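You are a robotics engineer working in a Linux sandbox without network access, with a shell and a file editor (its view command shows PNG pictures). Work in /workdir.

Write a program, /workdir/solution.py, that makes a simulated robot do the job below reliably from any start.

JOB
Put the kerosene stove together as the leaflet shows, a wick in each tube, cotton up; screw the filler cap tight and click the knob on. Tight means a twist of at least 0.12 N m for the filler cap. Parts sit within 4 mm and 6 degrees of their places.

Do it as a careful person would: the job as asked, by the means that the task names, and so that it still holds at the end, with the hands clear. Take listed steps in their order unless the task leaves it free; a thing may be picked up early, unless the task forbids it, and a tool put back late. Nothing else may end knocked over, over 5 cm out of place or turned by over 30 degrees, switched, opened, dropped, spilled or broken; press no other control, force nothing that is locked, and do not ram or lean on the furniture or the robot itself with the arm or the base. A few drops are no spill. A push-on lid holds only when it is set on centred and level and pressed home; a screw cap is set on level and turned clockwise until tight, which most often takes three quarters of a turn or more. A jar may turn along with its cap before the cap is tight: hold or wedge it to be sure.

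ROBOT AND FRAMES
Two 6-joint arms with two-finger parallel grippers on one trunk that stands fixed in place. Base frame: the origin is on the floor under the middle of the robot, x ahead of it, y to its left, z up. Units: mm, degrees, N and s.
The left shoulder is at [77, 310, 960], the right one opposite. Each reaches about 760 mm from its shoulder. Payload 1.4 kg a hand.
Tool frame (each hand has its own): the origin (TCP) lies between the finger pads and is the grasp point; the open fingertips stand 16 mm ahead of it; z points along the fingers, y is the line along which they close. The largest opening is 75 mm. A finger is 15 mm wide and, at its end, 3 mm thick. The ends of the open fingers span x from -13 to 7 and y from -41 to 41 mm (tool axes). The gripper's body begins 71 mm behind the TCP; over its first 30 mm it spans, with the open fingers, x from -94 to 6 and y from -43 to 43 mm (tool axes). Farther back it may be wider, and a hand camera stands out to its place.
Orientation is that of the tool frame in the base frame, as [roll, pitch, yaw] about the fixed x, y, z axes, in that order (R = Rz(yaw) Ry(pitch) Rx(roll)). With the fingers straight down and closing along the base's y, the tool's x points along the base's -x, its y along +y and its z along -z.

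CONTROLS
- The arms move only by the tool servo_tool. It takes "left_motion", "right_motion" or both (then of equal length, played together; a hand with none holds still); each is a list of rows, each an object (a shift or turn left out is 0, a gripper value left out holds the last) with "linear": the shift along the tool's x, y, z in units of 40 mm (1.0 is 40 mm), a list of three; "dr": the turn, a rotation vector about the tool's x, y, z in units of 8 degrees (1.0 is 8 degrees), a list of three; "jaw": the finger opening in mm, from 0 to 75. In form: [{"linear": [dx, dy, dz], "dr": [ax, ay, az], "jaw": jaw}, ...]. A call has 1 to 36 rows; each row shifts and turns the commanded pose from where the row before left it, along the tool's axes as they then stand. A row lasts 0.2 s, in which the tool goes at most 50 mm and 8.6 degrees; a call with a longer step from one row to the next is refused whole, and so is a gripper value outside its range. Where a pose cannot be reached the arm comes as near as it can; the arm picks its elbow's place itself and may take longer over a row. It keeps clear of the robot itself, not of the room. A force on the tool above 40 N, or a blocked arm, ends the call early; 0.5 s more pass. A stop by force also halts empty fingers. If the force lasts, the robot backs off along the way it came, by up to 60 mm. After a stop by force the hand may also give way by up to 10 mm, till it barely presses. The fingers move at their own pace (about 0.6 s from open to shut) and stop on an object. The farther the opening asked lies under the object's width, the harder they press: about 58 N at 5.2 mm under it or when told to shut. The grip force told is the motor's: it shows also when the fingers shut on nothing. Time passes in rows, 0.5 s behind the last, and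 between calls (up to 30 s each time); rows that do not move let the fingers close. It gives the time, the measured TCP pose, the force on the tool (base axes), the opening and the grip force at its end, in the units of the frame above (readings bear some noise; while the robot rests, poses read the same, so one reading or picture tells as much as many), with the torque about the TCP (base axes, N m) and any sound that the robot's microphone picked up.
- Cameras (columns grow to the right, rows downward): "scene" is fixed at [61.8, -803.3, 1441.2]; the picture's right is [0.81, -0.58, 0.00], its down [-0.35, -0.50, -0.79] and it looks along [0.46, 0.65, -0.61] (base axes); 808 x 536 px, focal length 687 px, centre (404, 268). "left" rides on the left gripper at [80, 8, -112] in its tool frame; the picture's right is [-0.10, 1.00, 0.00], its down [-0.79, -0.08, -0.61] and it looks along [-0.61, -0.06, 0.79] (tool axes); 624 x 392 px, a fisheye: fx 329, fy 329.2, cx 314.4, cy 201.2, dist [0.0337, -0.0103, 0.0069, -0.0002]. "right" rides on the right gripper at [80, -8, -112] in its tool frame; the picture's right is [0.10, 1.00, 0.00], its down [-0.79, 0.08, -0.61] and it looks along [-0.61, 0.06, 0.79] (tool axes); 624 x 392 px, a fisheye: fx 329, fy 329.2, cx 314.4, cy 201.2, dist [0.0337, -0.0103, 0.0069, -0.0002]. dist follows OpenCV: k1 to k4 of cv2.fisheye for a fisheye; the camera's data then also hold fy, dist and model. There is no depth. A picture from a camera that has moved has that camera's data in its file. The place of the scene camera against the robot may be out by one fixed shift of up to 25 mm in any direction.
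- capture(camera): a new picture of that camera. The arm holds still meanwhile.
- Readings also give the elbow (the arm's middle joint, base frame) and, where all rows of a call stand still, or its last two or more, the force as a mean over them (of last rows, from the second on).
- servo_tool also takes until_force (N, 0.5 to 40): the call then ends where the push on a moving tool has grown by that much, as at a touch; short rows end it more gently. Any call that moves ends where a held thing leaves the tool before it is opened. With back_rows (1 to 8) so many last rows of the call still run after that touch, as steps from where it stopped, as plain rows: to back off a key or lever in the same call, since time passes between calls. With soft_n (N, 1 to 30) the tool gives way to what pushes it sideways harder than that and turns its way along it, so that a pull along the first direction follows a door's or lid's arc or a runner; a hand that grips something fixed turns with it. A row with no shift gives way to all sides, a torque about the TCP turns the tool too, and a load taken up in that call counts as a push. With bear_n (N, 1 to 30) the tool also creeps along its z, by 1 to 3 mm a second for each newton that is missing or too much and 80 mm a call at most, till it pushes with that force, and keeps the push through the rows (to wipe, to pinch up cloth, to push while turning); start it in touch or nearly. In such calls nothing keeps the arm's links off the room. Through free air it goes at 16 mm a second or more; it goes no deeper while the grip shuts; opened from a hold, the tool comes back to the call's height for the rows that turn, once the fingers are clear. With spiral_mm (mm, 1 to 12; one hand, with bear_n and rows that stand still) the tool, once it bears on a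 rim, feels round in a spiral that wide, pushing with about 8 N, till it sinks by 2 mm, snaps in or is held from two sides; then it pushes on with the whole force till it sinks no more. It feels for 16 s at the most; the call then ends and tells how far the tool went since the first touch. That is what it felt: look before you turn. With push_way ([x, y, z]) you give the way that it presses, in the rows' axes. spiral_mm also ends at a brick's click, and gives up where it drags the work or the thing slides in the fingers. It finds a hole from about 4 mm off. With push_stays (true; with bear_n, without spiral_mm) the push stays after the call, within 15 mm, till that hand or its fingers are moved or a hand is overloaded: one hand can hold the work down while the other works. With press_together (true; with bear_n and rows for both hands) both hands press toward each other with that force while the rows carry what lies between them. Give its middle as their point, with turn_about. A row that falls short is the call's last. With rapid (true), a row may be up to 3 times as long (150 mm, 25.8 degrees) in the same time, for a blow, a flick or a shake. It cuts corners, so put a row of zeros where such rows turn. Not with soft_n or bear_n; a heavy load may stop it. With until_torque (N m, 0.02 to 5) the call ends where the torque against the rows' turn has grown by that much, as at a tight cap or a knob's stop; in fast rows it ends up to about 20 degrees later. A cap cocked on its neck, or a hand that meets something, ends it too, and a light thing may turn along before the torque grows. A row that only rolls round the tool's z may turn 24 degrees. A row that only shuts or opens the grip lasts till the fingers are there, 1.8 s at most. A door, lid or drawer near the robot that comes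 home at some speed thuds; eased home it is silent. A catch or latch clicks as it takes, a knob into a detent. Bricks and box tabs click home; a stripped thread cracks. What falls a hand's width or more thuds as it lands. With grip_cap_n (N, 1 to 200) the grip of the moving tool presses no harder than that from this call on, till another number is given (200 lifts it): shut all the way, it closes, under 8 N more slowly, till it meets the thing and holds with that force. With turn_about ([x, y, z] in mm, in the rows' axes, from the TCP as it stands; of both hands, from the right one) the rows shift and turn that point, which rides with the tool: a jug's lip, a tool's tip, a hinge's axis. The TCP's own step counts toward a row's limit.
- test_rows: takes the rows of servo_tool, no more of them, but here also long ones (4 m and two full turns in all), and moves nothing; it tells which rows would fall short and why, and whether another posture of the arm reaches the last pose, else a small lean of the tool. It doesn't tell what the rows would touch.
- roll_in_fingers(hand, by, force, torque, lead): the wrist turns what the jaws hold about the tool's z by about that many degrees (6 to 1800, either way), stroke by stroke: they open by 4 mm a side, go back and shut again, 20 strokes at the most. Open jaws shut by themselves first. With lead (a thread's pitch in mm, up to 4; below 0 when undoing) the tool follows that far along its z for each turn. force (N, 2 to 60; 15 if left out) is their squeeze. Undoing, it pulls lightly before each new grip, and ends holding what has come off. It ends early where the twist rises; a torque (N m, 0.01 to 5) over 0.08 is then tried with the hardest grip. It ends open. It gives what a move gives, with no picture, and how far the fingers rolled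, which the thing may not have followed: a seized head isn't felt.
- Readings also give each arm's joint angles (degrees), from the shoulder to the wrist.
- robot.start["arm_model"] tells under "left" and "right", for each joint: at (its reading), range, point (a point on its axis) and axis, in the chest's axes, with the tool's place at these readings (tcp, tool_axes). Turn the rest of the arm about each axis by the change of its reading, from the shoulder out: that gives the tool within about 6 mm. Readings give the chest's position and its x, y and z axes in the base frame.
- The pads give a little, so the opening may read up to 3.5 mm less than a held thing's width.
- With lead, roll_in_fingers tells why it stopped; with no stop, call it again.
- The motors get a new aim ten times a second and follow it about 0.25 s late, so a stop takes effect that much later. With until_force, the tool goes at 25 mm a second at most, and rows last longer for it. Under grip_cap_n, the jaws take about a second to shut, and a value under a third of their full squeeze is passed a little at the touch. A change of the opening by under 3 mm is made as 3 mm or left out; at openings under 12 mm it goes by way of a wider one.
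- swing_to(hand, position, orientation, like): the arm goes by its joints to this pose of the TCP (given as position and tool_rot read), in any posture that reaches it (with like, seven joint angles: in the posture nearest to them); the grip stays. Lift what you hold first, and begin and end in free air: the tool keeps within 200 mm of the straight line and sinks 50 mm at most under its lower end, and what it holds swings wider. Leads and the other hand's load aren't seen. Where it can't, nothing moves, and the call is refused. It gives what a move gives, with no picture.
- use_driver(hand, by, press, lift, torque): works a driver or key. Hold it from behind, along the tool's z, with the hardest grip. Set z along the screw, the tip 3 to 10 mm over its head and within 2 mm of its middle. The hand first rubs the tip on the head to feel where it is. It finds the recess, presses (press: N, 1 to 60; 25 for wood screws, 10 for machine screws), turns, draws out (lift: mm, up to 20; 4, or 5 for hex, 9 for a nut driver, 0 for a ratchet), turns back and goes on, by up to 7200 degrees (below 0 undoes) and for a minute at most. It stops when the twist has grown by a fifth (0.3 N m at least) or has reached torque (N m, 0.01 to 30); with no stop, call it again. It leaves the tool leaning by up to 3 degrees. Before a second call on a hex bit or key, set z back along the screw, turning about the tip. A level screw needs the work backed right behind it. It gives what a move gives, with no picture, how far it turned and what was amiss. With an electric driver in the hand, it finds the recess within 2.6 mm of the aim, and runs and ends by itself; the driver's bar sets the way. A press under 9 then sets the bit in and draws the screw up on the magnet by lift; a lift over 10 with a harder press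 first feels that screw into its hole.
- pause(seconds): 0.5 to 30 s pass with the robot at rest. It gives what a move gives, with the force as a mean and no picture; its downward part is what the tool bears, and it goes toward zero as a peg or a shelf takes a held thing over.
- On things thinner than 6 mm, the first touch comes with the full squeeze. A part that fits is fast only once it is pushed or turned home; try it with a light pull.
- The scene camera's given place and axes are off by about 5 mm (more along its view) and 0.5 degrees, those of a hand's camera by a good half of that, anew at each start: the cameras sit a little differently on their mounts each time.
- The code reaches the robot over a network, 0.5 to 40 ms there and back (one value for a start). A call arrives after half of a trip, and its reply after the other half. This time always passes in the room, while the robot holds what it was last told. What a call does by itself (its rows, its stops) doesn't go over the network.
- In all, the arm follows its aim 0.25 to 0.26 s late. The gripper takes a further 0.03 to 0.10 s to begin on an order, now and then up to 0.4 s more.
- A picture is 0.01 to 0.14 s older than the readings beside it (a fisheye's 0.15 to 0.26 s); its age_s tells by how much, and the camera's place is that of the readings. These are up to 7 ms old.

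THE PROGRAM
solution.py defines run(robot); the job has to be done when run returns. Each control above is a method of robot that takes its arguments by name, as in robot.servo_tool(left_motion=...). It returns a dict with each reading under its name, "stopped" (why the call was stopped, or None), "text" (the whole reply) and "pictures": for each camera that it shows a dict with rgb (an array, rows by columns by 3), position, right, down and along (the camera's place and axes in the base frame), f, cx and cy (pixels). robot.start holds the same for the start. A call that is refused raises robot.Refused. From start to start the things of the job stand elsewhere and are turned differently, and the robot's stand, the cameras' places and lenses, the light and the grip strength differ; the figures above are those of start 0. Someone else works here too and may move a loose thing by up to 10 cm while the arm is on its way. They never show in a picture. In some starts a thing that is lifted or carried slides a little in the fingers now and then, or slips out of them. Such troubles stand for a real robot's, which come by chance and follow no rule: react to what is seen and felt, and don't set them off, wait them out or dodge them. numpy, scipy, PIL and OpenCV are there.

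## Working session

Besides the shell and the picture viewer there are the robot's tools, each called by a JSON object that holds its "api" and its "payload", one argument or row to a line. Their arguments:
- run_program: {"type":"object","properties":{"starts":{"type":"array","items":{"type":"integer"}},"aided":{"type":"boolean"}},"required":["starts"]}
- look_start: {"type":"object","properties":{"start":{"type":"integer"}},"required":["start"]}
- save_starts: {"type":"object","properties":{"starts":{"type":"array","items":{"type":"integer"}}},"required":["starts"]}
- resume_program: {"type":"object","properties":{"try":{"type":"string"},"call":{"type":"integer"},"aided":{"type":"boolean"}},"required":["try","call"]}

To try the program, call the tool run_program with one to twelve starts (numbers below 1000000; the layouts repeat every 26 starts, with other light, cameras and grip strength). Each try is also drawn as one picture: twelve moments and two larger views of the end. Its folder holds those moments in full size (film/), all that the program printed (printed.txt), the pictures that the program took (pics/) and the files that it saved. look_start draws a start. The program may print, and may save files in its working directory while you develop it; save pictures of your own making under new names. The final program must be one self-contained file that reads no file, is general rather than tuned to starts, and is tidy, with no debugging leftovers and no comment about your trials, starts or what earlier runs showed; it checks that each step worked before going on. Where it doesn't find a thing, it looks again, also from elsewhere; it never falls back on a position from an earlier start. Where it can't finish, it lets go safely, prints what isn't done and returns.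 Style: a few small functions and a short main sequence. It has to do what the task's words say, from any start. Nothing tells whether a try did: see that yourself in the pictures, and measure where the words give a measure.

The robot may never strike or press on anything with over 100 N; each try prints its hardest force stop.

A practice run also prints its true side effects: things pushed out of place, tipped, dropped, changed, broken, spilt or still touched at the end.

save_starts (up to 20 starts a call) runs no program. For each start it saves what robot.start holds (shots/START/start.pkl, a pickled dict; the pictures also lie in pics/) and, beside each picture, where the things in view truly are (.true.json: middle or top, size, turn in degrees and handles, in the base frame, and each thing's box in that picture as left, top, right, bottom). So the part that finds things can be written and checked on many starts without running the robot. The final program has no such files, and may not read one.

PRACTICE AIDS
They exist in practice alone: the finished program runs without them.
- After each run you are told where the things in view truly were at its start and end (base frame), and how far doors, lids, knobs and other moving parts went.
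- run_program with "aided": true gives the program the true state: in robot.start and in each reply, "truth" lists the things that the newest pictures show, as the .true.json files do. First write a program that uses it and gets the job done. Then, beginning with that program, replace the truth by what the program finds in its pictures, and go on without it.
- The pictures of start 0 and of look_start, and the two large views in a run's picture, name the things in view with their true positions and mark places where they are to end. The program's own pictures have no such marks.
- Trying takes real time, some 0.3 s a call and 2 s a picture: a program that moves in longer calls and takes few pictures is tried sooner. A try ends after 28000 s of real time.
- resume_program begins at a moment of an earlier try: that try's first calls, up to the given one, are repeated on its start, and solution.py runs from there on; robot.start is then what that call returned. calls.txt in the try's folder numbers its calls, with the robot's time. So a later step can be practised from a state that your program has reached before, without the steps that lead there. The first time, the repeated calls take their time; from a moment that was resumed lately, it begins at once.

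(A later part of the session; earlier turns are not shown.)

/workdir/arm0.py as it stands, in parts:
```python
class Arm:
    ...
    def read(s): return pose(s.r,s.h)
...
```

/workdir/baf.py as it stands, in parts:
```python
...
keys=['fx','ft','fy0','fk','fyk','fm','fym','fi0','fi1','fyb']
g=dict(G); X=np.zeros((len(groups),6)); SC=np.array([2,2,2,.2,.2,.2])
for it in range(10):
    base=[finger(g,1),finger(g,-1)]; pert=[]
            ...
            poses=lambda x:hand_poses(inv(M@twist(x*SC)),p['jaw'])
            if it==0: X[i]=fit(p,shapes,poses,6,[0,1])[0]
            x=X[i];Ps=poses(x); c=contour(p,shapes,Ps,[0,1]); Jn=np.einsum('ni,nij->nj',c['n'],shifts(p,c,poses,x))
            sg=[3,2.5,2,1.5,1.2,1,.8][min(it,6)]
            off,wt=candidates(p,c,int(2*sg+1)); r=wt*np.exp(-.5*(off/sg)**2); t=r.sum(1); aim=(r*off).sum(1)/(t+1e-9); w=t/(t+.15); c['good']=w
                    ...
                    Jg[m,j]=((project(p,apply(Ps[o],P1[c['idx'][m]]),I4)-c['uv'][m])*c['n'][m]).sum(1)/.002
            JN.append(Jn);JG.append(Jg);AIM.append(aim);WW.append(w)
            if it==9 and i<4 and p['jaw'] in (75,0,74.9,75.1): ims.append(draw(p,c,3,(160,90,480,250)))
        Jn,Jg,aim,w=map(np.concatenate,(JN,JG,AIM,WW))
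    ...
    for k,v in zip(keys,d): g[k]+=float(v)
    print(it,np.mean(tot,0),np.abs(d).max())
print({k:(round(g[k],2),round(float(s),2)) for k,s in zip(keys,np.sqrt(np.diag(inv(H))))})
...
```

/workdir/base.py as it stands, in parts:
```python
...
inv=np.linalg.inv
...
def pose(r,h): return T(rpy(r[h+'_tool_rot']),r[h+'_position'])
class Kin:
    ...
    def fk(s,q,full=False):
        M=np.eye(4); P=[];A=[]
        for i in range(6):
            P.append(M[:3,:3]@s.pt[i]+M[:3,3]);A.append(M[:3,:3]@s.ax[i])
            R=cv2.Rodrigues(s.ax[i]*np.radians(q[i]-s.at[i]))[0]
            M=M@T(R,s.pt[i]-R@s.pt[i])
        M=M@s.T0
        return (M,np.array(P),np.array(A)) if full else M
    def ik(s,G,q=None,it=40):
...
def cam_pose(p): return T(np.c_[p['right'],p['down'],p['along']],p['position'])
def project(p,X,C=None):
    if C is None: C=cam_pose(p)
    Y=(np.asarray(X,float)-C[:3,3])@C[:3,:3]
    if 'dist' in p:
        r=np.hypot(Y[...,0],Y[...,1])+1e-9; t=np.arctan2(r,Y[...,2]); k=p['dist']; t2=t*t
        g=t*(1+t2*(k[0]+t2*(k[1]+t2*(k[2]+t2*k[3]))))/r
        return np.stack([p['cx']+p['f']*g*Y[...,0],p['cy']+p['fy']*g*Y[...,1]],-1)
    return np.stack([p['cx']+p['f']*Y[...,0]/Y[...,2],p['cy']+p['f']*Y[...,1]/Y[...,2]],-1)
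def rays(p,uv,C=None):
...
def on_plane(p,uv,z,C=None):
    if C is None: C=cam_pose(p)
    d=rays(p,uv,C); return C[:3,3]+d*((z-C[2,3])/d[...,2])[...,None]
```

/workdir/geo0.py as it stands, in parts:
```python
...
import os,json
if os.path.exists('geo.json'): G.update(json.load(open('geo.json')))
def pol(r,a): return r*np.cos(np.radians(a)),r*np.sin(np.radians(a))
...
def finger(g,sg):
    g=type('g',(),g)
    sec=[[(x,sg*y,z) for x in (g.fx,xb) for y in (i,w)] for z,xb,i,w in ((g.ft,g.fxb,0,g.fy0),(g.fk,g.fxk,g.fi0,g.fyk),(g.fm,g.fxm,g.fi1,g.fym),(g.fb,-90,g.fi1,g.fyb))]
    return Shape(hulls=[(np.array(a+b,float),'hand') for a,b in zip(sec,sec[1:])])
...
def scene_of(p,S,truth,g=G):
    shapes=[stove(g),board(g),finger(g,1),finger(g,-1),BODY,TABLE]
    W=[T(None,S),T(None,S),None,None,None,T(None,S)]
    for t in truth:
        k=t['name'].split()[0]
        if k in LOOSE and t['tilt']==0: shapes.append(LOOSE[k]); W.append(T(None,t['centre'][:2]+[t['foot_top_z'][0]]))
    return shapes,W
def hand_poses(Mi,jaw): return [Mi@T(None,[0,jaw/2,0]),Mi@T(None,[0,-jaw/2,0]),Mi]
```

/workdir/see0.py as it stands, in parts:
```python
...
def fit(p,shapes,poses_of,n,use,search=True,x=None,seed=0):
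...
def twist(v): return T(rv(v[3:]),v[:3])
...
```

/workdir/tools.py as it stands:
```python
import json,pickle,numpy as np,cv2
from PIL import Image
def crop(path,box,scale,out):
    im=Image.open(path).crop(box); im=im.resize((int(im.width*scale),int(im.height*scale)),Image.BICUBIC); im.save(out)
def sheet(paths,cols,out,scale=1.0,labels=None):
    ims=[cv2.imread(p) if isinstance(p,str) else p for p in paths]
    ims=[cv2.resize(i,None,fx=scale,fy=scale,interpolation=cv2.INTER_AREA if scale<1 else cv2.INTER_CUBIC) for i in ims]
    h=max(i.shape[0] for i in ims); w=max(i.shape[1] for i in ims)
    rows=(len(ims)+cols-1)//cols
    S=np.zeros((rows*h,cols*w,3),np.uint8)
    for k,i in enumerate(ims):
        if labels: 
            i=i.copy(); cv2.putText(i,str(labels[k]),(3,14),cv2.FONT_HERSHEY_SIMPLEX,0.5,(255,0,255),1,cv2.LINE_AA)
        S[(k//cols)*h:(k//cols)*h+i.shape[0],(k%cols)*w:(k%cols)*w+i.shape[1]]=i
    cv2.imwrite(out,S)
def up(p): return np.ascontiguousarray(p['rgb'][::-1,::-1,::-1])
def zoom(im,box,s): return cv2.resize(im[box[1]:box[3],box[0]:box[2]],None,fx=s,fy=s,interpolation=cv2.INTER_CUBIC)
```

View /workdir/v/c.png

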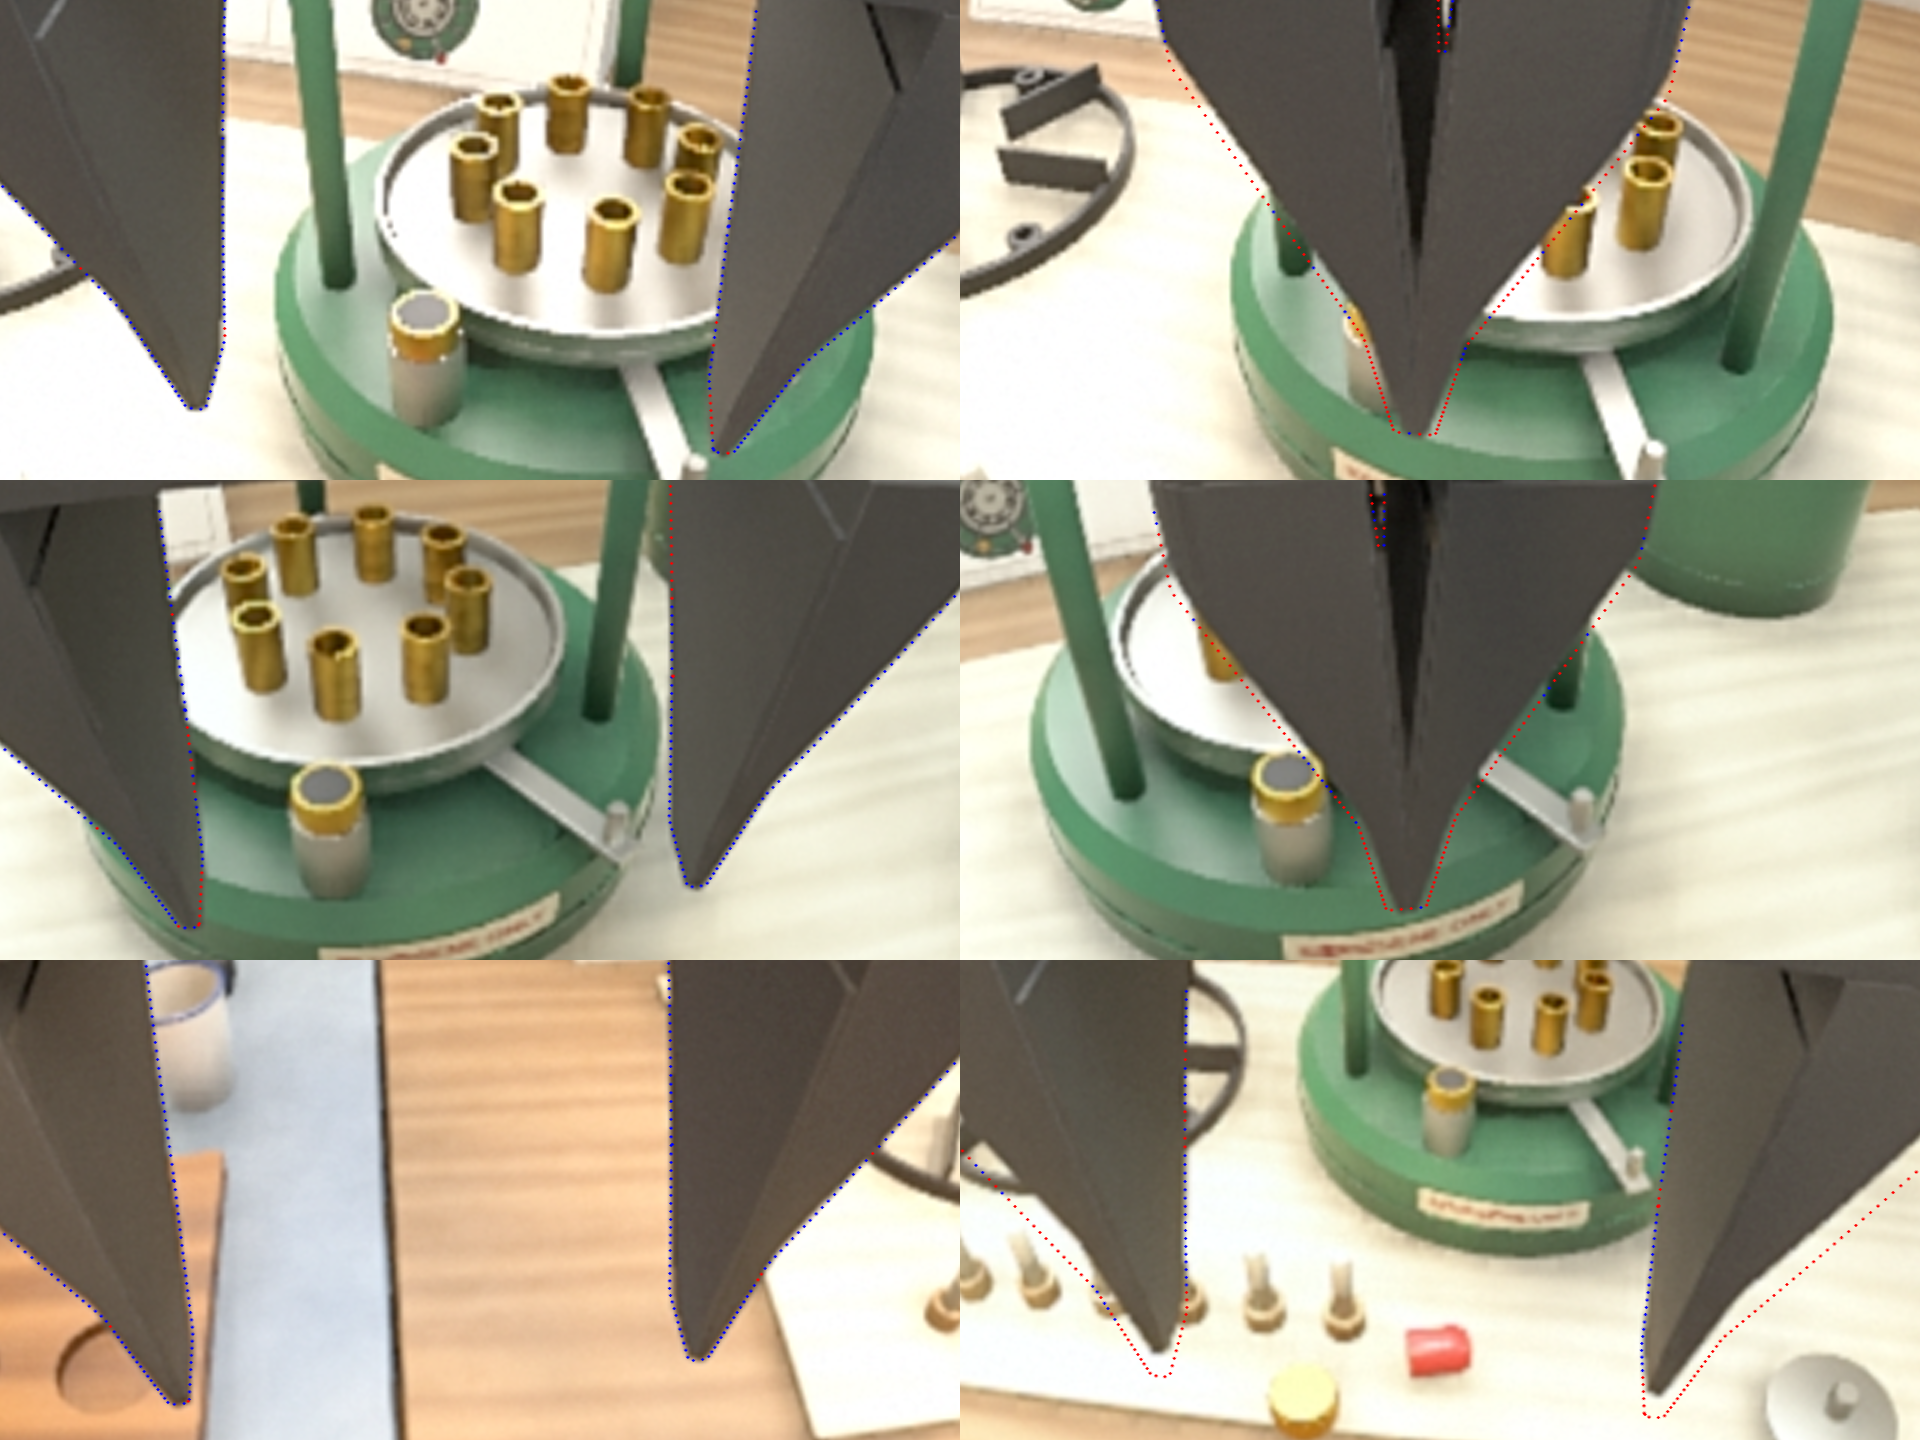

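```bash
cd /workdir; python3 - <<'E'
import json
g=json.load(open('geo.json')); g.update(fi0=0,fi1=2.5,fy0=2,fyk=5.4,ft=14,fk=-6,fm=-50,fym=23,fyb=23,fx=7,fit=0,fxk=-19)
json.dump(g,open('geo.json','w'))
s=open('geo0.py').read()
s=s.replace("(g.ft,g.fxb,0,g.fy0)","(g.ft,g.fxb,g.fit,g.fy0)")
open('geo0.py','w').write(s)
s=open('baf.py').read()
s=s.replace("if it==0: X[i]=fit(p,shapes,poses,6,[0,1])[0]","if it in (0,3,6,9) and p is gr[0]: X[i]=fit(p,shapes,poses,6,[0,1])[0]")
s=s.replace("SC=np.array([2,2,2,","SC=np.array([3,2.5,4,").replace("range(10)","range(24)").replace("min(it,6)","min(it//2,6)").replace("it==9 and","it==23 and").replace("'fyb']","'fyb','fit','fxk']")
s=s.replace("WW.append(w)","WW.append(w*(6 if len(gr)>1 else 1))").replace("    print(it,","    if it%4==3: print(it,").replace("ims[:6]","ims[:4]")
s+="\nprint(np.sort(np.round([t[0] for t in tot],2))[:12])"
open('baf.py','w').write(s)
E
time python3 baf.py
```

```text
3 [0.75 0.8 ] 1.4440974367414394
7 [0.7  0.55] 0.5598441625178723
11 [0.65 0.45] 0.2474373131720009
15 [0.63 0.36] 0.20463084644148258
19 [0.63 0.35] 0.30409861674531624
23 [0.63 0.35] 0.5903313485998309
{'fx': (6.39, 0.04), 'ft': (15.86, 0.35), 'fy0': (2.8, 0.03), 'fk': (-10.6, 0.35), 'fyk': (7.54, 0.03), 'fm': (-49.57, 0.35), 'fym': (23.73, 0.03), 'fi0': (0.54, 0.01), 'fi1': (3.76, 0.04), 'fyb': (23.69, 0.05), 'fit': (0.04, 0.02), 'fxk': (-27.73, 0.11)}
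[ 0.15 -0.29 -0.4  -0.05  0.01 -0.01] [1.37 1.55 2.9  0.12 0.12 0.13]
[[ 0.74 -0.13  3.69  0.17  0.26  0.01]
 [-0.99  1.19 -2.78  0.26 -0.27 -0.04]] [[-1.69  0.79 -2.71  0.08 -0.13 -0.16]
 [ 0.97 -0.2   3.84  0.1   0.12  0.06]]
[0.22 0.23 0.3  0.33 0.34 0.34 0.34 0.35 0.37 0.39 0.39 0.55]
real	0m31.525s
user	0m30.703s
sys	0m0.618s
```

```bash
cd /workdir; cat > t5.py <<'E'
from geo0 import *
from tools import *
np.set_printoptions(precision=2,suppress=True,linewidth=170)
L=pickle.load(open('runs/006_start8/log.pkl','rb')); S=[485,-30,752]
st=pickle.load(open('shots/8/start.pkl','rb'))
tr=json.load(open('shots/8/pics/000_scene.true.json'))['things']
ME={'right':twist(np.array([.74,-.13,3.69,.17,.26,.01])),'left':twist(np.array([-.99,1.19,-2.78,.26,-.27,-.04]))}
out=[]
for i,p in enumerate(L[:-3]):
    shapes,W=scene_of(p,S,tr); C=cam_pose(p); M=inv(p['read'])@C@ME[p['h']]; K=Kin(st,p['h'])
    H=hand_poses(inv(M),p['jaw'])
    cam=lambda x:C@twist(x[:6]*[8,8,8,2,2,2])
    def poses(x):
        Ci=inv(cam(x)); return [Ci@w if w is not None else H[k-2] for k,w in enumerate(W)]
    x,cov,c=fit(p,shapes,poses,6,[0,1])
    Tt=cam(x)@inv(M); F=K.fk(p['q'])
    q0,_=K.ik(p['read'],p['q']); q1,_=K.ik(Tt,q0); qc,_=K.ik(p['cmd'],q0)
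    out.append(dict(h=p['h'],tag=p['tag'],q=p['q'],q0=q0,q1=q1,qc=qc,true=Tt,read=p['read'],cmd=p['cmd'],good=c['good'].mean(),cam=cam(x)))
    if p['tag']!='rand' or i%3==0: print(i,p['tag'].ljust(6),f"{c['good'].mean():.2f} fk{np.linalg.norm(F[:3,3]-p['read'][:3,3]):.1f}",'dq',q1-q0,'dp',(Tt-p['read'])[:3,3].round(1),'rd-cmd',q0-qc)
pickle.dump(out,open('err8.pkl','wb'))
E
python3 t5.py
```

```text
0 jaw    0.63 fk0.2 dq [ 1.01 -1.5   1.53 -1.87  0.28  0.68] dp [-3.2  4.9  1.7] rd-cmd [ 0.   -0.76  0.45 -0.39 -0.15 -0.05]
1 jaw    0.63 fk0.5 dq [ 0.98 -1.48  1.52 -1.85  0.3   0.68] dp [-3.   4.7  1.6] rd-cmd [ 0.11 -0.81  0.82 -0.56 -0.12 -0.03]
2 jaw    0.61 fk0.5 dq [ 1.03 -1.52  1.57 -1.88  0.31  0.7 ] dp [-3.2  4.8  1.6] rd-cmd [ 0.08 -0.83  0.84 -0.57 -0.12 -0.07]
3 jaw    0.60 fk0.4 dq [ 1.01 -1.5   1.46 -1.76  0.29  0.71] dp [-3.2  4.8  2. ] rd-cmd [ 0.06 -0.56  0.76 -0.53 -0.15 -0.06]
4 jaw    0.60 fk0.2 dq [ 1.   -1.43  1.48 -1.86  0.29  0.75] dp [-3.   5.   1.5] rd-cmd [ 0.09 -0.39  0.65 -0.38 -0.18 -0.12]
5 j0 4   0.65 fk0.3 dq [ 0.93 -1.37  1.49 -1.88  0.33  0.67] dp [-2.6  4.5  1.1] rd-cmd [-0.24 -0.36  0.69 -0.35 -0.23 -0.04]
6 j0 3   0.65 fk0.3 dq [ 1.23 -1.32  1.39 -1.81  0.32  0.72] dp [-3.9  5.9  1.2] rd-cmd [-0.   -0.37  0.67 -0.29 -0.16 -0.2 ]
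7 j0 2   0.65 fk0.2 dq [ 1.23 -1.5   1.61 -1.97  0.32  0.7 ] dp [-4.1  5.6  1.3] rd-cmd [ 0.02 -0.3   0.38 -0.12 -0.24 -0.18]
8 j0 1   0.65 fk0.7 dq [ 1.2  -1.53  1.64 -1.95  0.3   0.68] dp [-4.1  5.5  1.4] rd-cmd [ 0.03 -0.21  0.28 -0.18 -0.18 -0.08]
9 j0 0   0.65 fk0.3 dq [ 1.21 -1.52  1.6  -1.92  0.33  0.7 ] dp [-4.   5.6  1.5] rd-cmd [-0.03 -0.23  0.23 -0.12 -0.18 -0.13]
10 j0 -2  0.64 fk0.5 dq [ 1.16 -1.39  1.38 -1.77  0.29  0.66] dp [-3.5  5.7  1.8] rd-cmd [ 0.   -0.19  0.23 -0.15 -0.18 -0.11]
11 j0 -4  0.63 fk0.2 dq [ 1.22 -1.54  1.56 -1.86  0.32  0.73] dp [-3.9  5.7  1.8] rd-cmd [ 0.05 -0.18  0.24 -0.18 -0.19 -0.16]
12 j0 -3  0.63 fk0.5 dq [ 0.93 -1.5   1.56 -1.85  0.3   0.69] dp [-2.7  4.5  1.6] rd-cmd [-0.17 -0.18  0.19 -0.11 -0.15  0.12]
13 j0 -2  0.64 fk0.2 dq [ 0.93 -1.55  1.57 -1.83  0.28  0.65] dp [-2.9  4.4  1.8] rd-cmd [-0.2  -0.17  0.14 -0.07 -0.16  0.09]
14 j0 -1  0.64 fk0.3 dq [ 0.91 -1.54  1.6  -1.88  0.32  0.65] dp [-2.7  4.3  1.6] rd-cmd [-0.21 -0.14  0.15 -0.1  -0.16  0.08]
15 j0 0   0.64 fk0.6 dq [ 0.94 -1.47  1.52 -1.86  0.31  0.7 ] dp [-2.8  4.6  1.6] rd-cmd [-0.19 -0.15  0.23 -0.17 -0.16  0.1 ]
16 j1 4   0.65 fk0.4 dq [ 0.92 -1.53  1.63 -1.94  0.29  0.68] dp [-2.7  4.4  1.4] rd-cmd [-0.   -0.46  0.15 -0.02  0.    0.11]
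17 j1 3   0.65 fk0.6 dq [ 0.97 -1.49  1.6  -1.94  0.28  0.68] dp [-2.9  4.7  1.3] rd-cmd [-0.06 -0.04  0.22 -0.01 -0.    0.06]
18 j1 2   0.64 fk0.4 dq [ 1.   -1.36  1.47 -1.86  0.31  0.71] dp [-2.8  5.   1.1] rd-cmd [-0.1   0.42  0.11  0.09 -0.08  0.11]
19 j1 1   0.64 fk0.2 dq [ 0.93 -1.38  1.44 -1.81  0.29  0.68] dp [-2.6  4.7  1.4] rd-cmd [-0.04  0.48  0.02  0.03 -0.06  0.13]
20 j1 0   0.64 fk0.3 dq [ 0.94 -1.43  1.5  -1.88  0.28  0.67] dp [-2.7  4.7  1.4] rd-cmd [-0.03  0.24 -0.01  0.08 -0.07  0.09]
21 j1 -2  0.64 fk0.5 dq [ 0.93 -1.51  1.58 -1.87  0.32  0.65] dp [-2.8  4.4  1.5] rd-cmd [-0.06  0.3  -0.03  0.18 -0.1   0.1 ]
22 j1 -4  0.63 fk0.2 dq [ 0.99 -1.37  1.36 -1.72  0.35  0.68] dp [-2.8  4.8  1.8] rd-cmd [-0.07  0.35 -0.04  0.21 -0.08  0.1 ]
23 j1 -3  0.64 fk0.7 dq [ 1.05 -1.49  1.47 -1.78  0.36  0.67] dp [-3.2  4.8  1.9] rd-cmd [-0.15 -0.24  0.03  0.09 -0.11  0.12]
24 j1 -2  0.64 fk0.3 dq [ 1.01 -1.46  1.46 -1.79  0.32  0.69] dp [-3.1  4.8  1.8] rd-cmd [-0.06 -0.52 -0.    0.1   0.01  0.12]
25 j1 -1  0.64 fk0.2 dq [ 1.07 -1.51  1.56 -1.88  0.31  0.72] dp [-3.4  5.   1.6] rd-cmd [-0.15 -0.44  0.11  0.04 -0.1  -0.11]
26 j1 0   0.64 fk0.2 dq [ 0.98 -1.52  1.59 -1.92  0.3   0.68] dp [-3.   4.7  1.5] rd-cmd [-0.05 -0.59  0.14 -0.19 -0.07 -0.1 ]
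27 j2 4   0.65 fk0.2 dq [ 1.1  -1.5   1.52 -1.88  0.29  0.75] dp [-3.3  5.3  1.5] rd-cmd [-0.17 -0.24 -0.05 -0.11 -0.1  -0.05]
28 j2 3   0.65 fk0.4 dq [ 1.1  -1.47  1.52 -1.9   0.3   0.76] dp [-3.3  5.3  1.3] rd-cmd [-0.14 -0.23  0.49 -0.15 -0.1  -0.03]
29 j2 2   0.65 fk0.2 dq [ 1.13 -1.5   1.58 -1.9   0.33  0.74] dp [-3.5  5.2  1.3] rd-cmd [-0.19 -0.23  0.5  -0.03 -0.11 -0.1 ]
30 j2 1   0.64 fk0.4 dq [ 1.01 -1.45  1.51 -1.87  0.36  0.74] dp [-2.8  4.8  1.4] rd-cmd [-0.03 -0.17  0.4  -0.    0.01  0.02]
31 j2 0   0.65 fk0.1 dq [ 1.08 -1.6   1.67 -1.92  0.35  0.68] dp [-3.6  4.8  1.6] rd-cmd [-0.12 -0.02  0.17  0.08 -0.02  0.09]
32 j2 -2  0.64 fk0.4 dq [ 0.97 -1.49  1.55 -1.86  0.3   0.67] dp [-3.   4.7  1.6] rd-cmd [ 0.   -0.    0.46 -0.03  0.04  0.16]
33 j2 -4  0.64 fk0.5 dq [ 1.03 -1.5   1.56 -1.88  0.31  0.62] dp [-3.3  4.9  1.8] rd-cmd [-0.1   0.05  0.13  0.12 -0.06  0.06]
34 j2 -3  0.64 fk0.4 dq [ 1.14 -1.59  1.73 -2.09  0.39  0.67] dp [-3.5  5.4  1.6] rd-cmd [-0.18  0.15 -0.01  0.01 -0.05  0.1 ]
35 j2 -2  0.64 fk0.4 dq [ 0.95 -1.45  1.49 -1.85  0.28  0.63] dp [-2.9  4.8  1.8] rd-cmd [ 0.05 -0.02 -0.1  -0.12  0.11  0.05]
36 j2 -1  0.64 fk0.5 dq [ 1.06 -1.55  1.68 -1.96  0.34  0.67] dp [-3.4  4.8  1.4] rd-cmd [-0.06 -0.01  0.09 -0.2  -0.05  0.09]
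37 j2 0   0.65 fk0.3 dq [ 1.1  -1.45  1.52 -1.86  0.32  0.7 ] dp [-3.4  5.2  1.5] rd-cmd [-0.07  0.06  0.18 -0.23  0.    0.03]
38 j3 4   0.64 fk0.7 dq [ 1.12 -1.43  1.45 -1.83  0.29  0.79] dp [-3.3  5.3  1.1] rd-cmd [-0.11 -0.05  0.24 -0.5  -0.01  0.02]
39 j3 3   0.64 fk0.4 dq [ 1.12 -1.43  1.43 -1.79  0.3   0.77] dp [-3.3  5.3  1.3] rd-cmd [-0.13 -0.01  0.18  0.38 -0.04 -0.02]
40 j3 2   0.64 fk0.4 dq [ 1.13 -1.31  1.34 -1.77  0.31  0.78] dp [-3.2  5.6  1.1] rd-cmd [-0.15 -0.05  0.18  0.34 -0.05  0.01]
41 j3 1   0.65 fk0.7 dq [ 1.06 -1.46  1.47 -1.81  0.29  0.76] dp [-3.3  5.1  1.6] rd-cmd [-0.06  0.    0.11  0.28 -0.07  0.04]
42 j3 0   0.65 fk0.4 dq [ 1.05 -1.49  1.57 -1.88  0.31  0.7 ] dp [-3.3  4.9  1.4] rd-cmd [-0.03 -0.08  0.2   0.1  -0.02  0.09]
43 j3 -2  0.64 fk0.3 dq [ 1.   -1.51  1.62 -1.92  0.3   0.62] dp [-3.3  4.7  1.5] rd-cmd [-0.   -0.09  0.32  0.21 -0.02  0.17]
44 j3 -4  0.63 fk0.3 dq [ 0.99 -1.61  1.83 -2.09  0.34  0.52] dp [-3.4  4.4  1.5] rd-cmd [ 0.01 -0.07  0.28  0.29 -0.04  0.19]
45 j3 -3  0.63 fk0.2 dq [ 0.91 -1.56  1.75 -2.05  0.31  0.51] dp [-2.9  4.3  1.5] rd-cmd [ 0.07 -0.09  0.32 -0.17  0.08  0.21]
46 j3 -2  0.64 fk0.2 dq [ 1.   -1.51  1.65 -1.96  0.33  0.62] dp [-3.2  4.7  1.5] rd-cmd [ 0.   -0.2   0.37 -0.17  0.04  0.13]
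47 j3 -1  0.64 fk0.2 dq [ 1.09 -1.51  1.62 -1.93  0.34  0.69] dp [-3.5  5.1  1.5] rd-cmd [-0.07 -0.21  0.39 -0.09 -0.11  0.06]
48 j3 0   0.65 fk0.3 dq [ 1.11 -1.49  1.56 -1.88  0.35  0.71] dp [-3.5  5.1  1.5] rd-cmd [-0.1  -0.11  0.28 -0.27 -0.16  0.09]
49 j4 4   0.64 fk0.5 dq [ 1.16 -1.3   1.27 -1.59  0.17  0.76] dp [-3.9  5.9  1.7] rd-cmd [-0.08 -0.25  0.38 -0.19 -0.39  0.06]
50 j4 3   0.64 fk0.5 dq [ 1.03 -1.47  1.45 -1.69  0.33  0.77] dp [-3.3  4.8  1.8] rd-cmd [ 0.04 -0.24  0.3   0.08  0.36  0.1 ]
51 j4 2   0.64 fk0.5 dq [ 1.   -1.35  1.33 -1.7   0.34  0.75] dp [-2.7  5.   1.7] rd-cmd [ 0.07 -0.24  0.32  0.07  0.43  0.21]
52 j4 1   0.64 fk0.5 dq [ 1.03 -1.35  1.4  -1.75  0.36  0.77] dp [-2.9  5.   1.4] rd-cmd [ 0.04 -0.08  0.12  0.2   0.28  0.07]
53 j4 0   0.64 fk0.6 dq [ 1.06 -1.4   1.4  -1.75  0.34  0.72] dp [-3.1  5.   1.7] rd-cmd [ 0.   -0.07  0.13  0.13  0.13  0.12]
54 j4 -2  0.65 fk0.4 dq [ 1.03 -1.57  1.7  -2.04  0.4   0.66] dp [-3.1  4.6  1.3] rd-cmd [ 0.02 -0.03  0.03  0.12  0.16  0.14]
55 j4 -4  0.64 fk0.7 dq [ 1.09 -1.58  1.78 -2.13  0.38  0.61] dp [-3.4  4.8  1. ] rd-cmd [-0.07 -0.12  0.23 -0.07  0.16 -0.01]
56 j4 -3  0.64 fk0.6 dq [ 0.94 -1.37  1.42 -1.84  0.27  0.63] dp [-2.7  4.7  1.4] rd-cmd [ 0.04 -0.12  0.2   0.03 -0.16  0.08]
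57 j4 -2  0.64 fk0.6 dq [ 0.96 -1.44  1.55 -1.97  0.28  0.62] dp [-2.8  4.8  1.2] rd-cmd [ 0.04 -0.11  0.17  0.15 -0.28 -0.03]
58 j4 -1  0.64 fk0.5 dq [ 1.03 -1.36  1.39 -1.82  0.26  0.68] dp [-3.   5.3  1.5] rd-cmd [-0.04 -0.04  0.09  0.22 -0.26 -0.11]
59 j4 0   0.65 fk0.2 dq [ 1.06 -1.57  1.7  -1.98  0.28  0.69] dp [-3.6  4.9  1.4] rd-cmd [ 0.01 -0.09  0.19 -0.07 -0.51 -0.09]
60 j5 4   0.64 fk0.3 dq [ 1.01 -1.4   1.41 -1.78  0.28  0.67] dp [-3.   5.   1.7] rd-cmd [ 0.06 -0.1   0.2  -0.08 -0.1  -0.18]
61 j5 3   0.64 fk0.5 dq [ 1.01 -1.37  1.3  -1.66  0.3   0.7 ] dp [-3.  5.  2.] rd-cmd [ 0.05 -0.12  0.23 -0.11 -0.14  0.51]
62 j5 2   0.64 fk0.3 dq [ 1.11 -1.44  1.51 -1.86  0.37  0.72] dp [-3.4  5.2  1.4] rd-cmd [-0.04 -0.14  0.29 -0.11 -0.12  0.24]
63 j5 1   0.64 fk0.4 dq [ 1.13 -1.51  1.56 -1.88  0.35  0.74] dp [-3.6  5.2  1.6] rd-cmd [-0.04 -0.15  0.29 -0.12 -0.14  0.44]
64 j5 0   0.64 fk0.4 dq [ 1.07 -1.49  1.58 -1.91  0.31  0.69] dp [-3.3  5.1  1.4] rd-cmd [ 0.02 -0.15  0.29 -0.1  -0.12  0.12]
65 j5 -2  0.65 fk0.2 dq [ 1.04 -1.42  1.49 -1.84  0.29  0.72] dp [-3.2  5.1  1.4] rd-cmd [ 0.03 -0.13  0.33 -0.29  0.04  0.44]
66 j5 -4  0.65 fk0.3 dq [ 1.03 -1.59  1.69 -1.98  0.29  0.74] dp [-3.3  4.8  1.4] rd-cmd [ 0.01 -0.04  0.11  0.21 -0.07  0.26]
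67 j5 -3  0.65 fk0.3 dq [ 1.01 -1.61  1.8  -2.12  0.29  0.64] dp [-3.2  4.7  1. ] rd-cmd [ 0.02 -0.16  0.26 -0.05 -0.08 -0.14]
68 j5 -2  0.65 fk0.4 dq [ 1.01 -1.49  1.54 -1.87  0.28  0.67] dp [-3.1  4.9  1.6] rd-cmd [ 0.1  -0.07  0.12  0.05 -0.02  0.13]
69 j5 -1  0.64 fk0.6 dq [ 1.   -1.46  1.52 -1.87  0.32  0.68] dp [-2.9  4.8  1.4] rd-cmd [ 0.04 -0.13  0.23 -0.04 -0.1  -0.15]
70 j5 0   0.64 fk0.5 dq [ 0.97 -1.54  1.59 -1.88  0.28  0.68] dp [-3.1  4.6  1.6] rd-cmd [ 0.07 -0.1   0.16  0.02 -0.07 -0.12]
72 rand   0.67 fk0.3 dq [ 1.26 -1.3   1.32 -1.86  0.24  0.88] dp [-3.5  6.   0.4] rd-cmd [ 0.07 -0.59  0.53 -0.39  0.14  0.25]
75 rand   0.62 fk0.8 dq [ 1.54 -0.84  0.38 -0.43  0.41  1.39] dp [-4.6  5.7  2.6] rd-cmd [-0.02  0.25 -0.03 -0.02 -0.27  0.05]
78 rand   0.64 fk0.7 dq [ 1.97 -1.99  1.2  -1.15  0.95  0.94] dp [-5.4  4.7  3.4] rd-cmd [ 0.41  0.59 -0.36 -0.29  0.38  0.3 ]
81 rand   0.63 fk0.9 dq [ 1.64 -0.68  0.22 -0.2   0.39  1.61] dp [-5.2  5.8  2.6] rd-cmd [ 0.14 -0.13  0.09  0.25  0.05  0.09]
84 rand   0.62 fk0.4 dq [ 1.07 -1.65  2.   -2.15  0.48  0.86] dp [-4.4  4.2  1.4] rd-cmd [-0.19 -0.05 -0.01  0.04  0.36  0.31]
87 rand   0.70 fk0.5 dq [ 1.37 -1.39  1.03 -0.85  0.37  0.89] dp [-5.   5.7  3.6] rd-cmd [ 0.5   0.2   0.36 -0.    0.33  0.56]
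90 rand   0.76 fk0.4 dq [ 1.05 -1.71  2.3  -1.84  0.26  0.62] dp [-4.3  6.   2.5] rd-cmd [ 0.13 -0.64  0.96 -0.36 -0.23 -0.02]
93 rand   0.65 fk0.4 dq [ 1.07 -1.91  2.35 -2.03  0.48  0.38] dp [-4.7  5.1  3.7] rd-cmd [ 0.26 -0.38  0.35  0.05  0.46 -0.1 ]
95 jaw    0.59 fk0.5 dq [-1.08 -0.51  1.47  0.15 -1.67  0.18] dp [-2.4  6.5 -2.5] rd-cmd [ 0.24 -0.57 -0.33  0.48 -0.03  0.1 ]
96 jaw    0.61 fk0.2 dq [-1.02 -0.51  1.49  0.13 -1.62  0.22] dp [-2.6  6.3 -2.6] rd-cmd [ 0.19 -0.33 -0.35  0.48 -0.08  0.07]
97 jaw    0.59 fk0.1 dq [-1.02 -0.47  1.48  0.1  -1.63  0.2 ] dp [-2.6  6.2 -2.8] rd-cmd [ 0.16 -0.39  0.24  0.09 -0.07  0.06]
98 jaw    0.59 fk0.5 dq [-1.01 -0.43  1.4   0.16 -1.64  0.21] dp [-2.6  6.1 -2.7] rd-cmd [ 0.16 -0.41  0.27  0.08 -0.07  0.05]
99 jaw    0.59 fk0.4 dq [-0.99 -0.41  1.37  0.17 -1.63  0.23] dp [-2.7  6.  -2.7] rd-cmd [ 0.14 -0.39  0.25  0.09 -0.07  0.04]
102 rand   0.62 fk0.6 dq [-0.77 -0.41  1.29  0.14 -1.62  0.43] dp [-3.7  4.7 -2.9] rd-cmd [-0.01  0.02  0.2  -0.23  0.17 -0.37]
105 rand   0.64 fk0.3 dq [-0.73 -0.64  1.48  0.11 -1.71  0.16] dp [-5.   5.2 -4.5] rd-cmd [ 0.19  0.34 -0.13  0.1   0.24  0.23]
108 rand   0.59 fk0.1 dq [-0.86 -0.53  1.74 -0.15 -1.61  0.25] dp [-3.3  6.1 -3.8] rd-cmd [ 0.06  0.52 -0.24  0.19  0.13 -0.02]
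111 rand   0.59 fk0.6 dq [-1.43 -0.41  1.69  0.09 -1.92 -0.29] dp [-0.6  9.7 -4.5] rd-cmd [-0.22 -0.48  0.41 -0.03 -0.24 -0.27]
114 rand   0.77 fk0.7 dq [-0.86 -0.47  1.24  0.17 -2.13  0.01] dp [-3.4  4.  -4.2] rd-cmd [ 0.02 -0.54 -0.07  0.53 -0.03  0.36]
117 rand   0.73 fk0.4 dq [-0.97 -0.13  0.32  0.92 -1.88  0.05] dp [-2.8  4.2 -0. ] rd-cmd [ 0.04 -0.72  0.78 -0.43  0.08  0.33]
120 rand   0.65 fk0.5 dq [-0.98 -0.69  1.61  0.1  -1.9   0.09] dp [-3.3  5.5 -3.2] rd-cmd [-0.25 -0.06 -0.41  0.34  0.08 -0.34]
123 rand   0.73 fk0.5 dq [-0.75 -0.73  2.02 -0.32 -2.08 -0.12] dp [-3.4  4.1 -5.6] rd-cmd [ 0.24 -0.55  0.71 -0.38  0.2  -0.31]
```

```bash
cd /workdir
cat > t6.py <<'E'
from base import *
np.set_printoptions(precision=2,suppress=True,linewidth=170)
for s in (0,3,8,13):
  st=pickle.load(open(f'shots/{s}/start.pkl','rb'))
  for h in ('left','right'):
    K=Kin(st,h); M,P,A=K.fk([0,0,90,0,90,0],True); print(s,h,(P-[60,300*(1 if h=='left' else -1),960]).round(1).tolist(),(M[:3,3]-[60,300*(1 if h=='left' else -1),960]).round(1))
print(A,M)
p=pickle.load(open('shots/4/start.pkl','rb'))['pictures']['scene']
d=rays(p,[181,287]); o=p['position']; t=np.linalg.lstsq(d[:2,None],np.array([60,-300])-o[:2],rcond=None)[0]; b=o+d*t; print(b)
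for uv in ((259,331),(275,91),(63,361)): print(on_plane(p,np.array(uv,float),b[2]))
import tools
p=pickle.load(open('shots/22/start.pkl','rb'))['pictures']['scene']
st=pickle.load(open('shots/16/start.pkl','rb'));
ims=[]
for s in (4,16,22,9):
    st=pickle.load(open(f'shots/{s}/start.pkl','rb')); p=st['pictures']['scene']; im=np.uint8(255*(p['rgb'][...,::-1]/255.)**.7).copy()
    def wire(x,y,z,M=np.eye(4),col=(0,0,255)):
        V=np.array([(a,b,c) for a in x for b in y for c in z],float)@M[:3,:3].T+M[:3,3]; U=project(p,V)
        for i in range(8):
            for k in (1,2,4):
                if not i&k: cv2.line(im,tuple(np.int32(U[i])),tuple(np.int32(U[i|k])),col,1,cv2.LINE_AA)
    wire((-100,180),(-450,450),(790,852))
    for h in ('left','right'):
        M=pose(st,h); wire((-94,8),(-45,45),(-101,-68),M); wire((62,98),(-26,26),(-134,-96),M,(255,0,0)); wire((-76,-12),(-32,32),(-205,-101),M,(0,160,0))
    ims.append(im)
tools.sheet(ims,2,'v/c.png',1.15)
E
python3 t6.py
```

```text
0 left [[0.0, 0.0, -41.0], [20.0, 0.0, -0.1], [20.1, -0.0, 263.9], [265.0, -0.0, 323.9], [339.0, 0.0, 363.4], [374.3, -0.0, 323.9]] [505.4  -0.1 279.8]
0 right [[0.0, 0.0, -41.0], [20.0, 0.0, -0.1], [20.0, -0.0, 263.9], [265.1, 0.0, 323.8], [339.1, 0.0, 363.2], [374.4, -0.0, 323.7]] [505.3   0.1 279.7]
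3 left [[0.1, 0.0, -40.8], [20.1, -0.0, 0.1], [20.1, 0.0, 264.1], [265.1, -0.0, 324.1], [339.1, -0.0, 363.6], [374.4, 0.0, 324.1]] [505.5  -0.  280.1]
3 right [[0.1, 0.0, -40.8], [20.1, 0.0, 0.1], [20.1, -0.0, 264.1], [265.1, -0.0, 324.1], [339.1, -0.1, 363.6], [374.4, 0.1, 324.1]] [505.4  -0.  280.2]
8 left [[0.1, 0.0, -40.8], [20.1, -0.1, 0.1], [20.1, -0.0, 264.1], [265.1, -0.0, 324.1], [339.1, -0.0, 363.6], [374.4, -0.0, 324.0]] [505.4  -0.  280.1]
8 right [[0.1, 0.0, -40.8], [20.0, 0.0, 0.1], [20.1, 0.0, 264.2], [265.0, -0.0, 324.2], [339.0, 0.0, 363.7], [374.3, -0.0, 324.2]] [505.3   0.  280.2]
13 left [[-0.1, -0.1, -40.9], [19.9, -0.2, 0.0], [19.9, -0.1, 264.0], [264.9, -0.1, 324.0], [338.9, -0.1, 363.4], [374.2, -0.0, 324.0]] [505.3  -0.1 280. ]
13 right [[-0.1, -0.1, -40.9], [19.8, -0.1, 0.0], [19.9, -0.1, 264.0], [264.9, -0.1, 324.0], [338.9, -0.1, 363.5], [374.2, -0.1, 324.0]] [505.2  -0.1 280. ]
[[ 0.  0.  1.]
 [-0.  1.  0.]
 [-0.  1. -0.]
 [-0.  1. -0.]
 [ 0.  0. -1.]
 [ 1. -0.  0.]] [[   0.      0.      1.    565.2 ]
 [  -0.      1.     -0.   -300.12]
 [  -1.     -0.      0.   1240.04]
 [   0.      0.      0.      1.  ]]
[  39.85 -307.06  853.57]
[ 157.54 -413.16  853.57]
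[150.51 399.89 853.57]
[ -85.86 -433.43  853.57]
```

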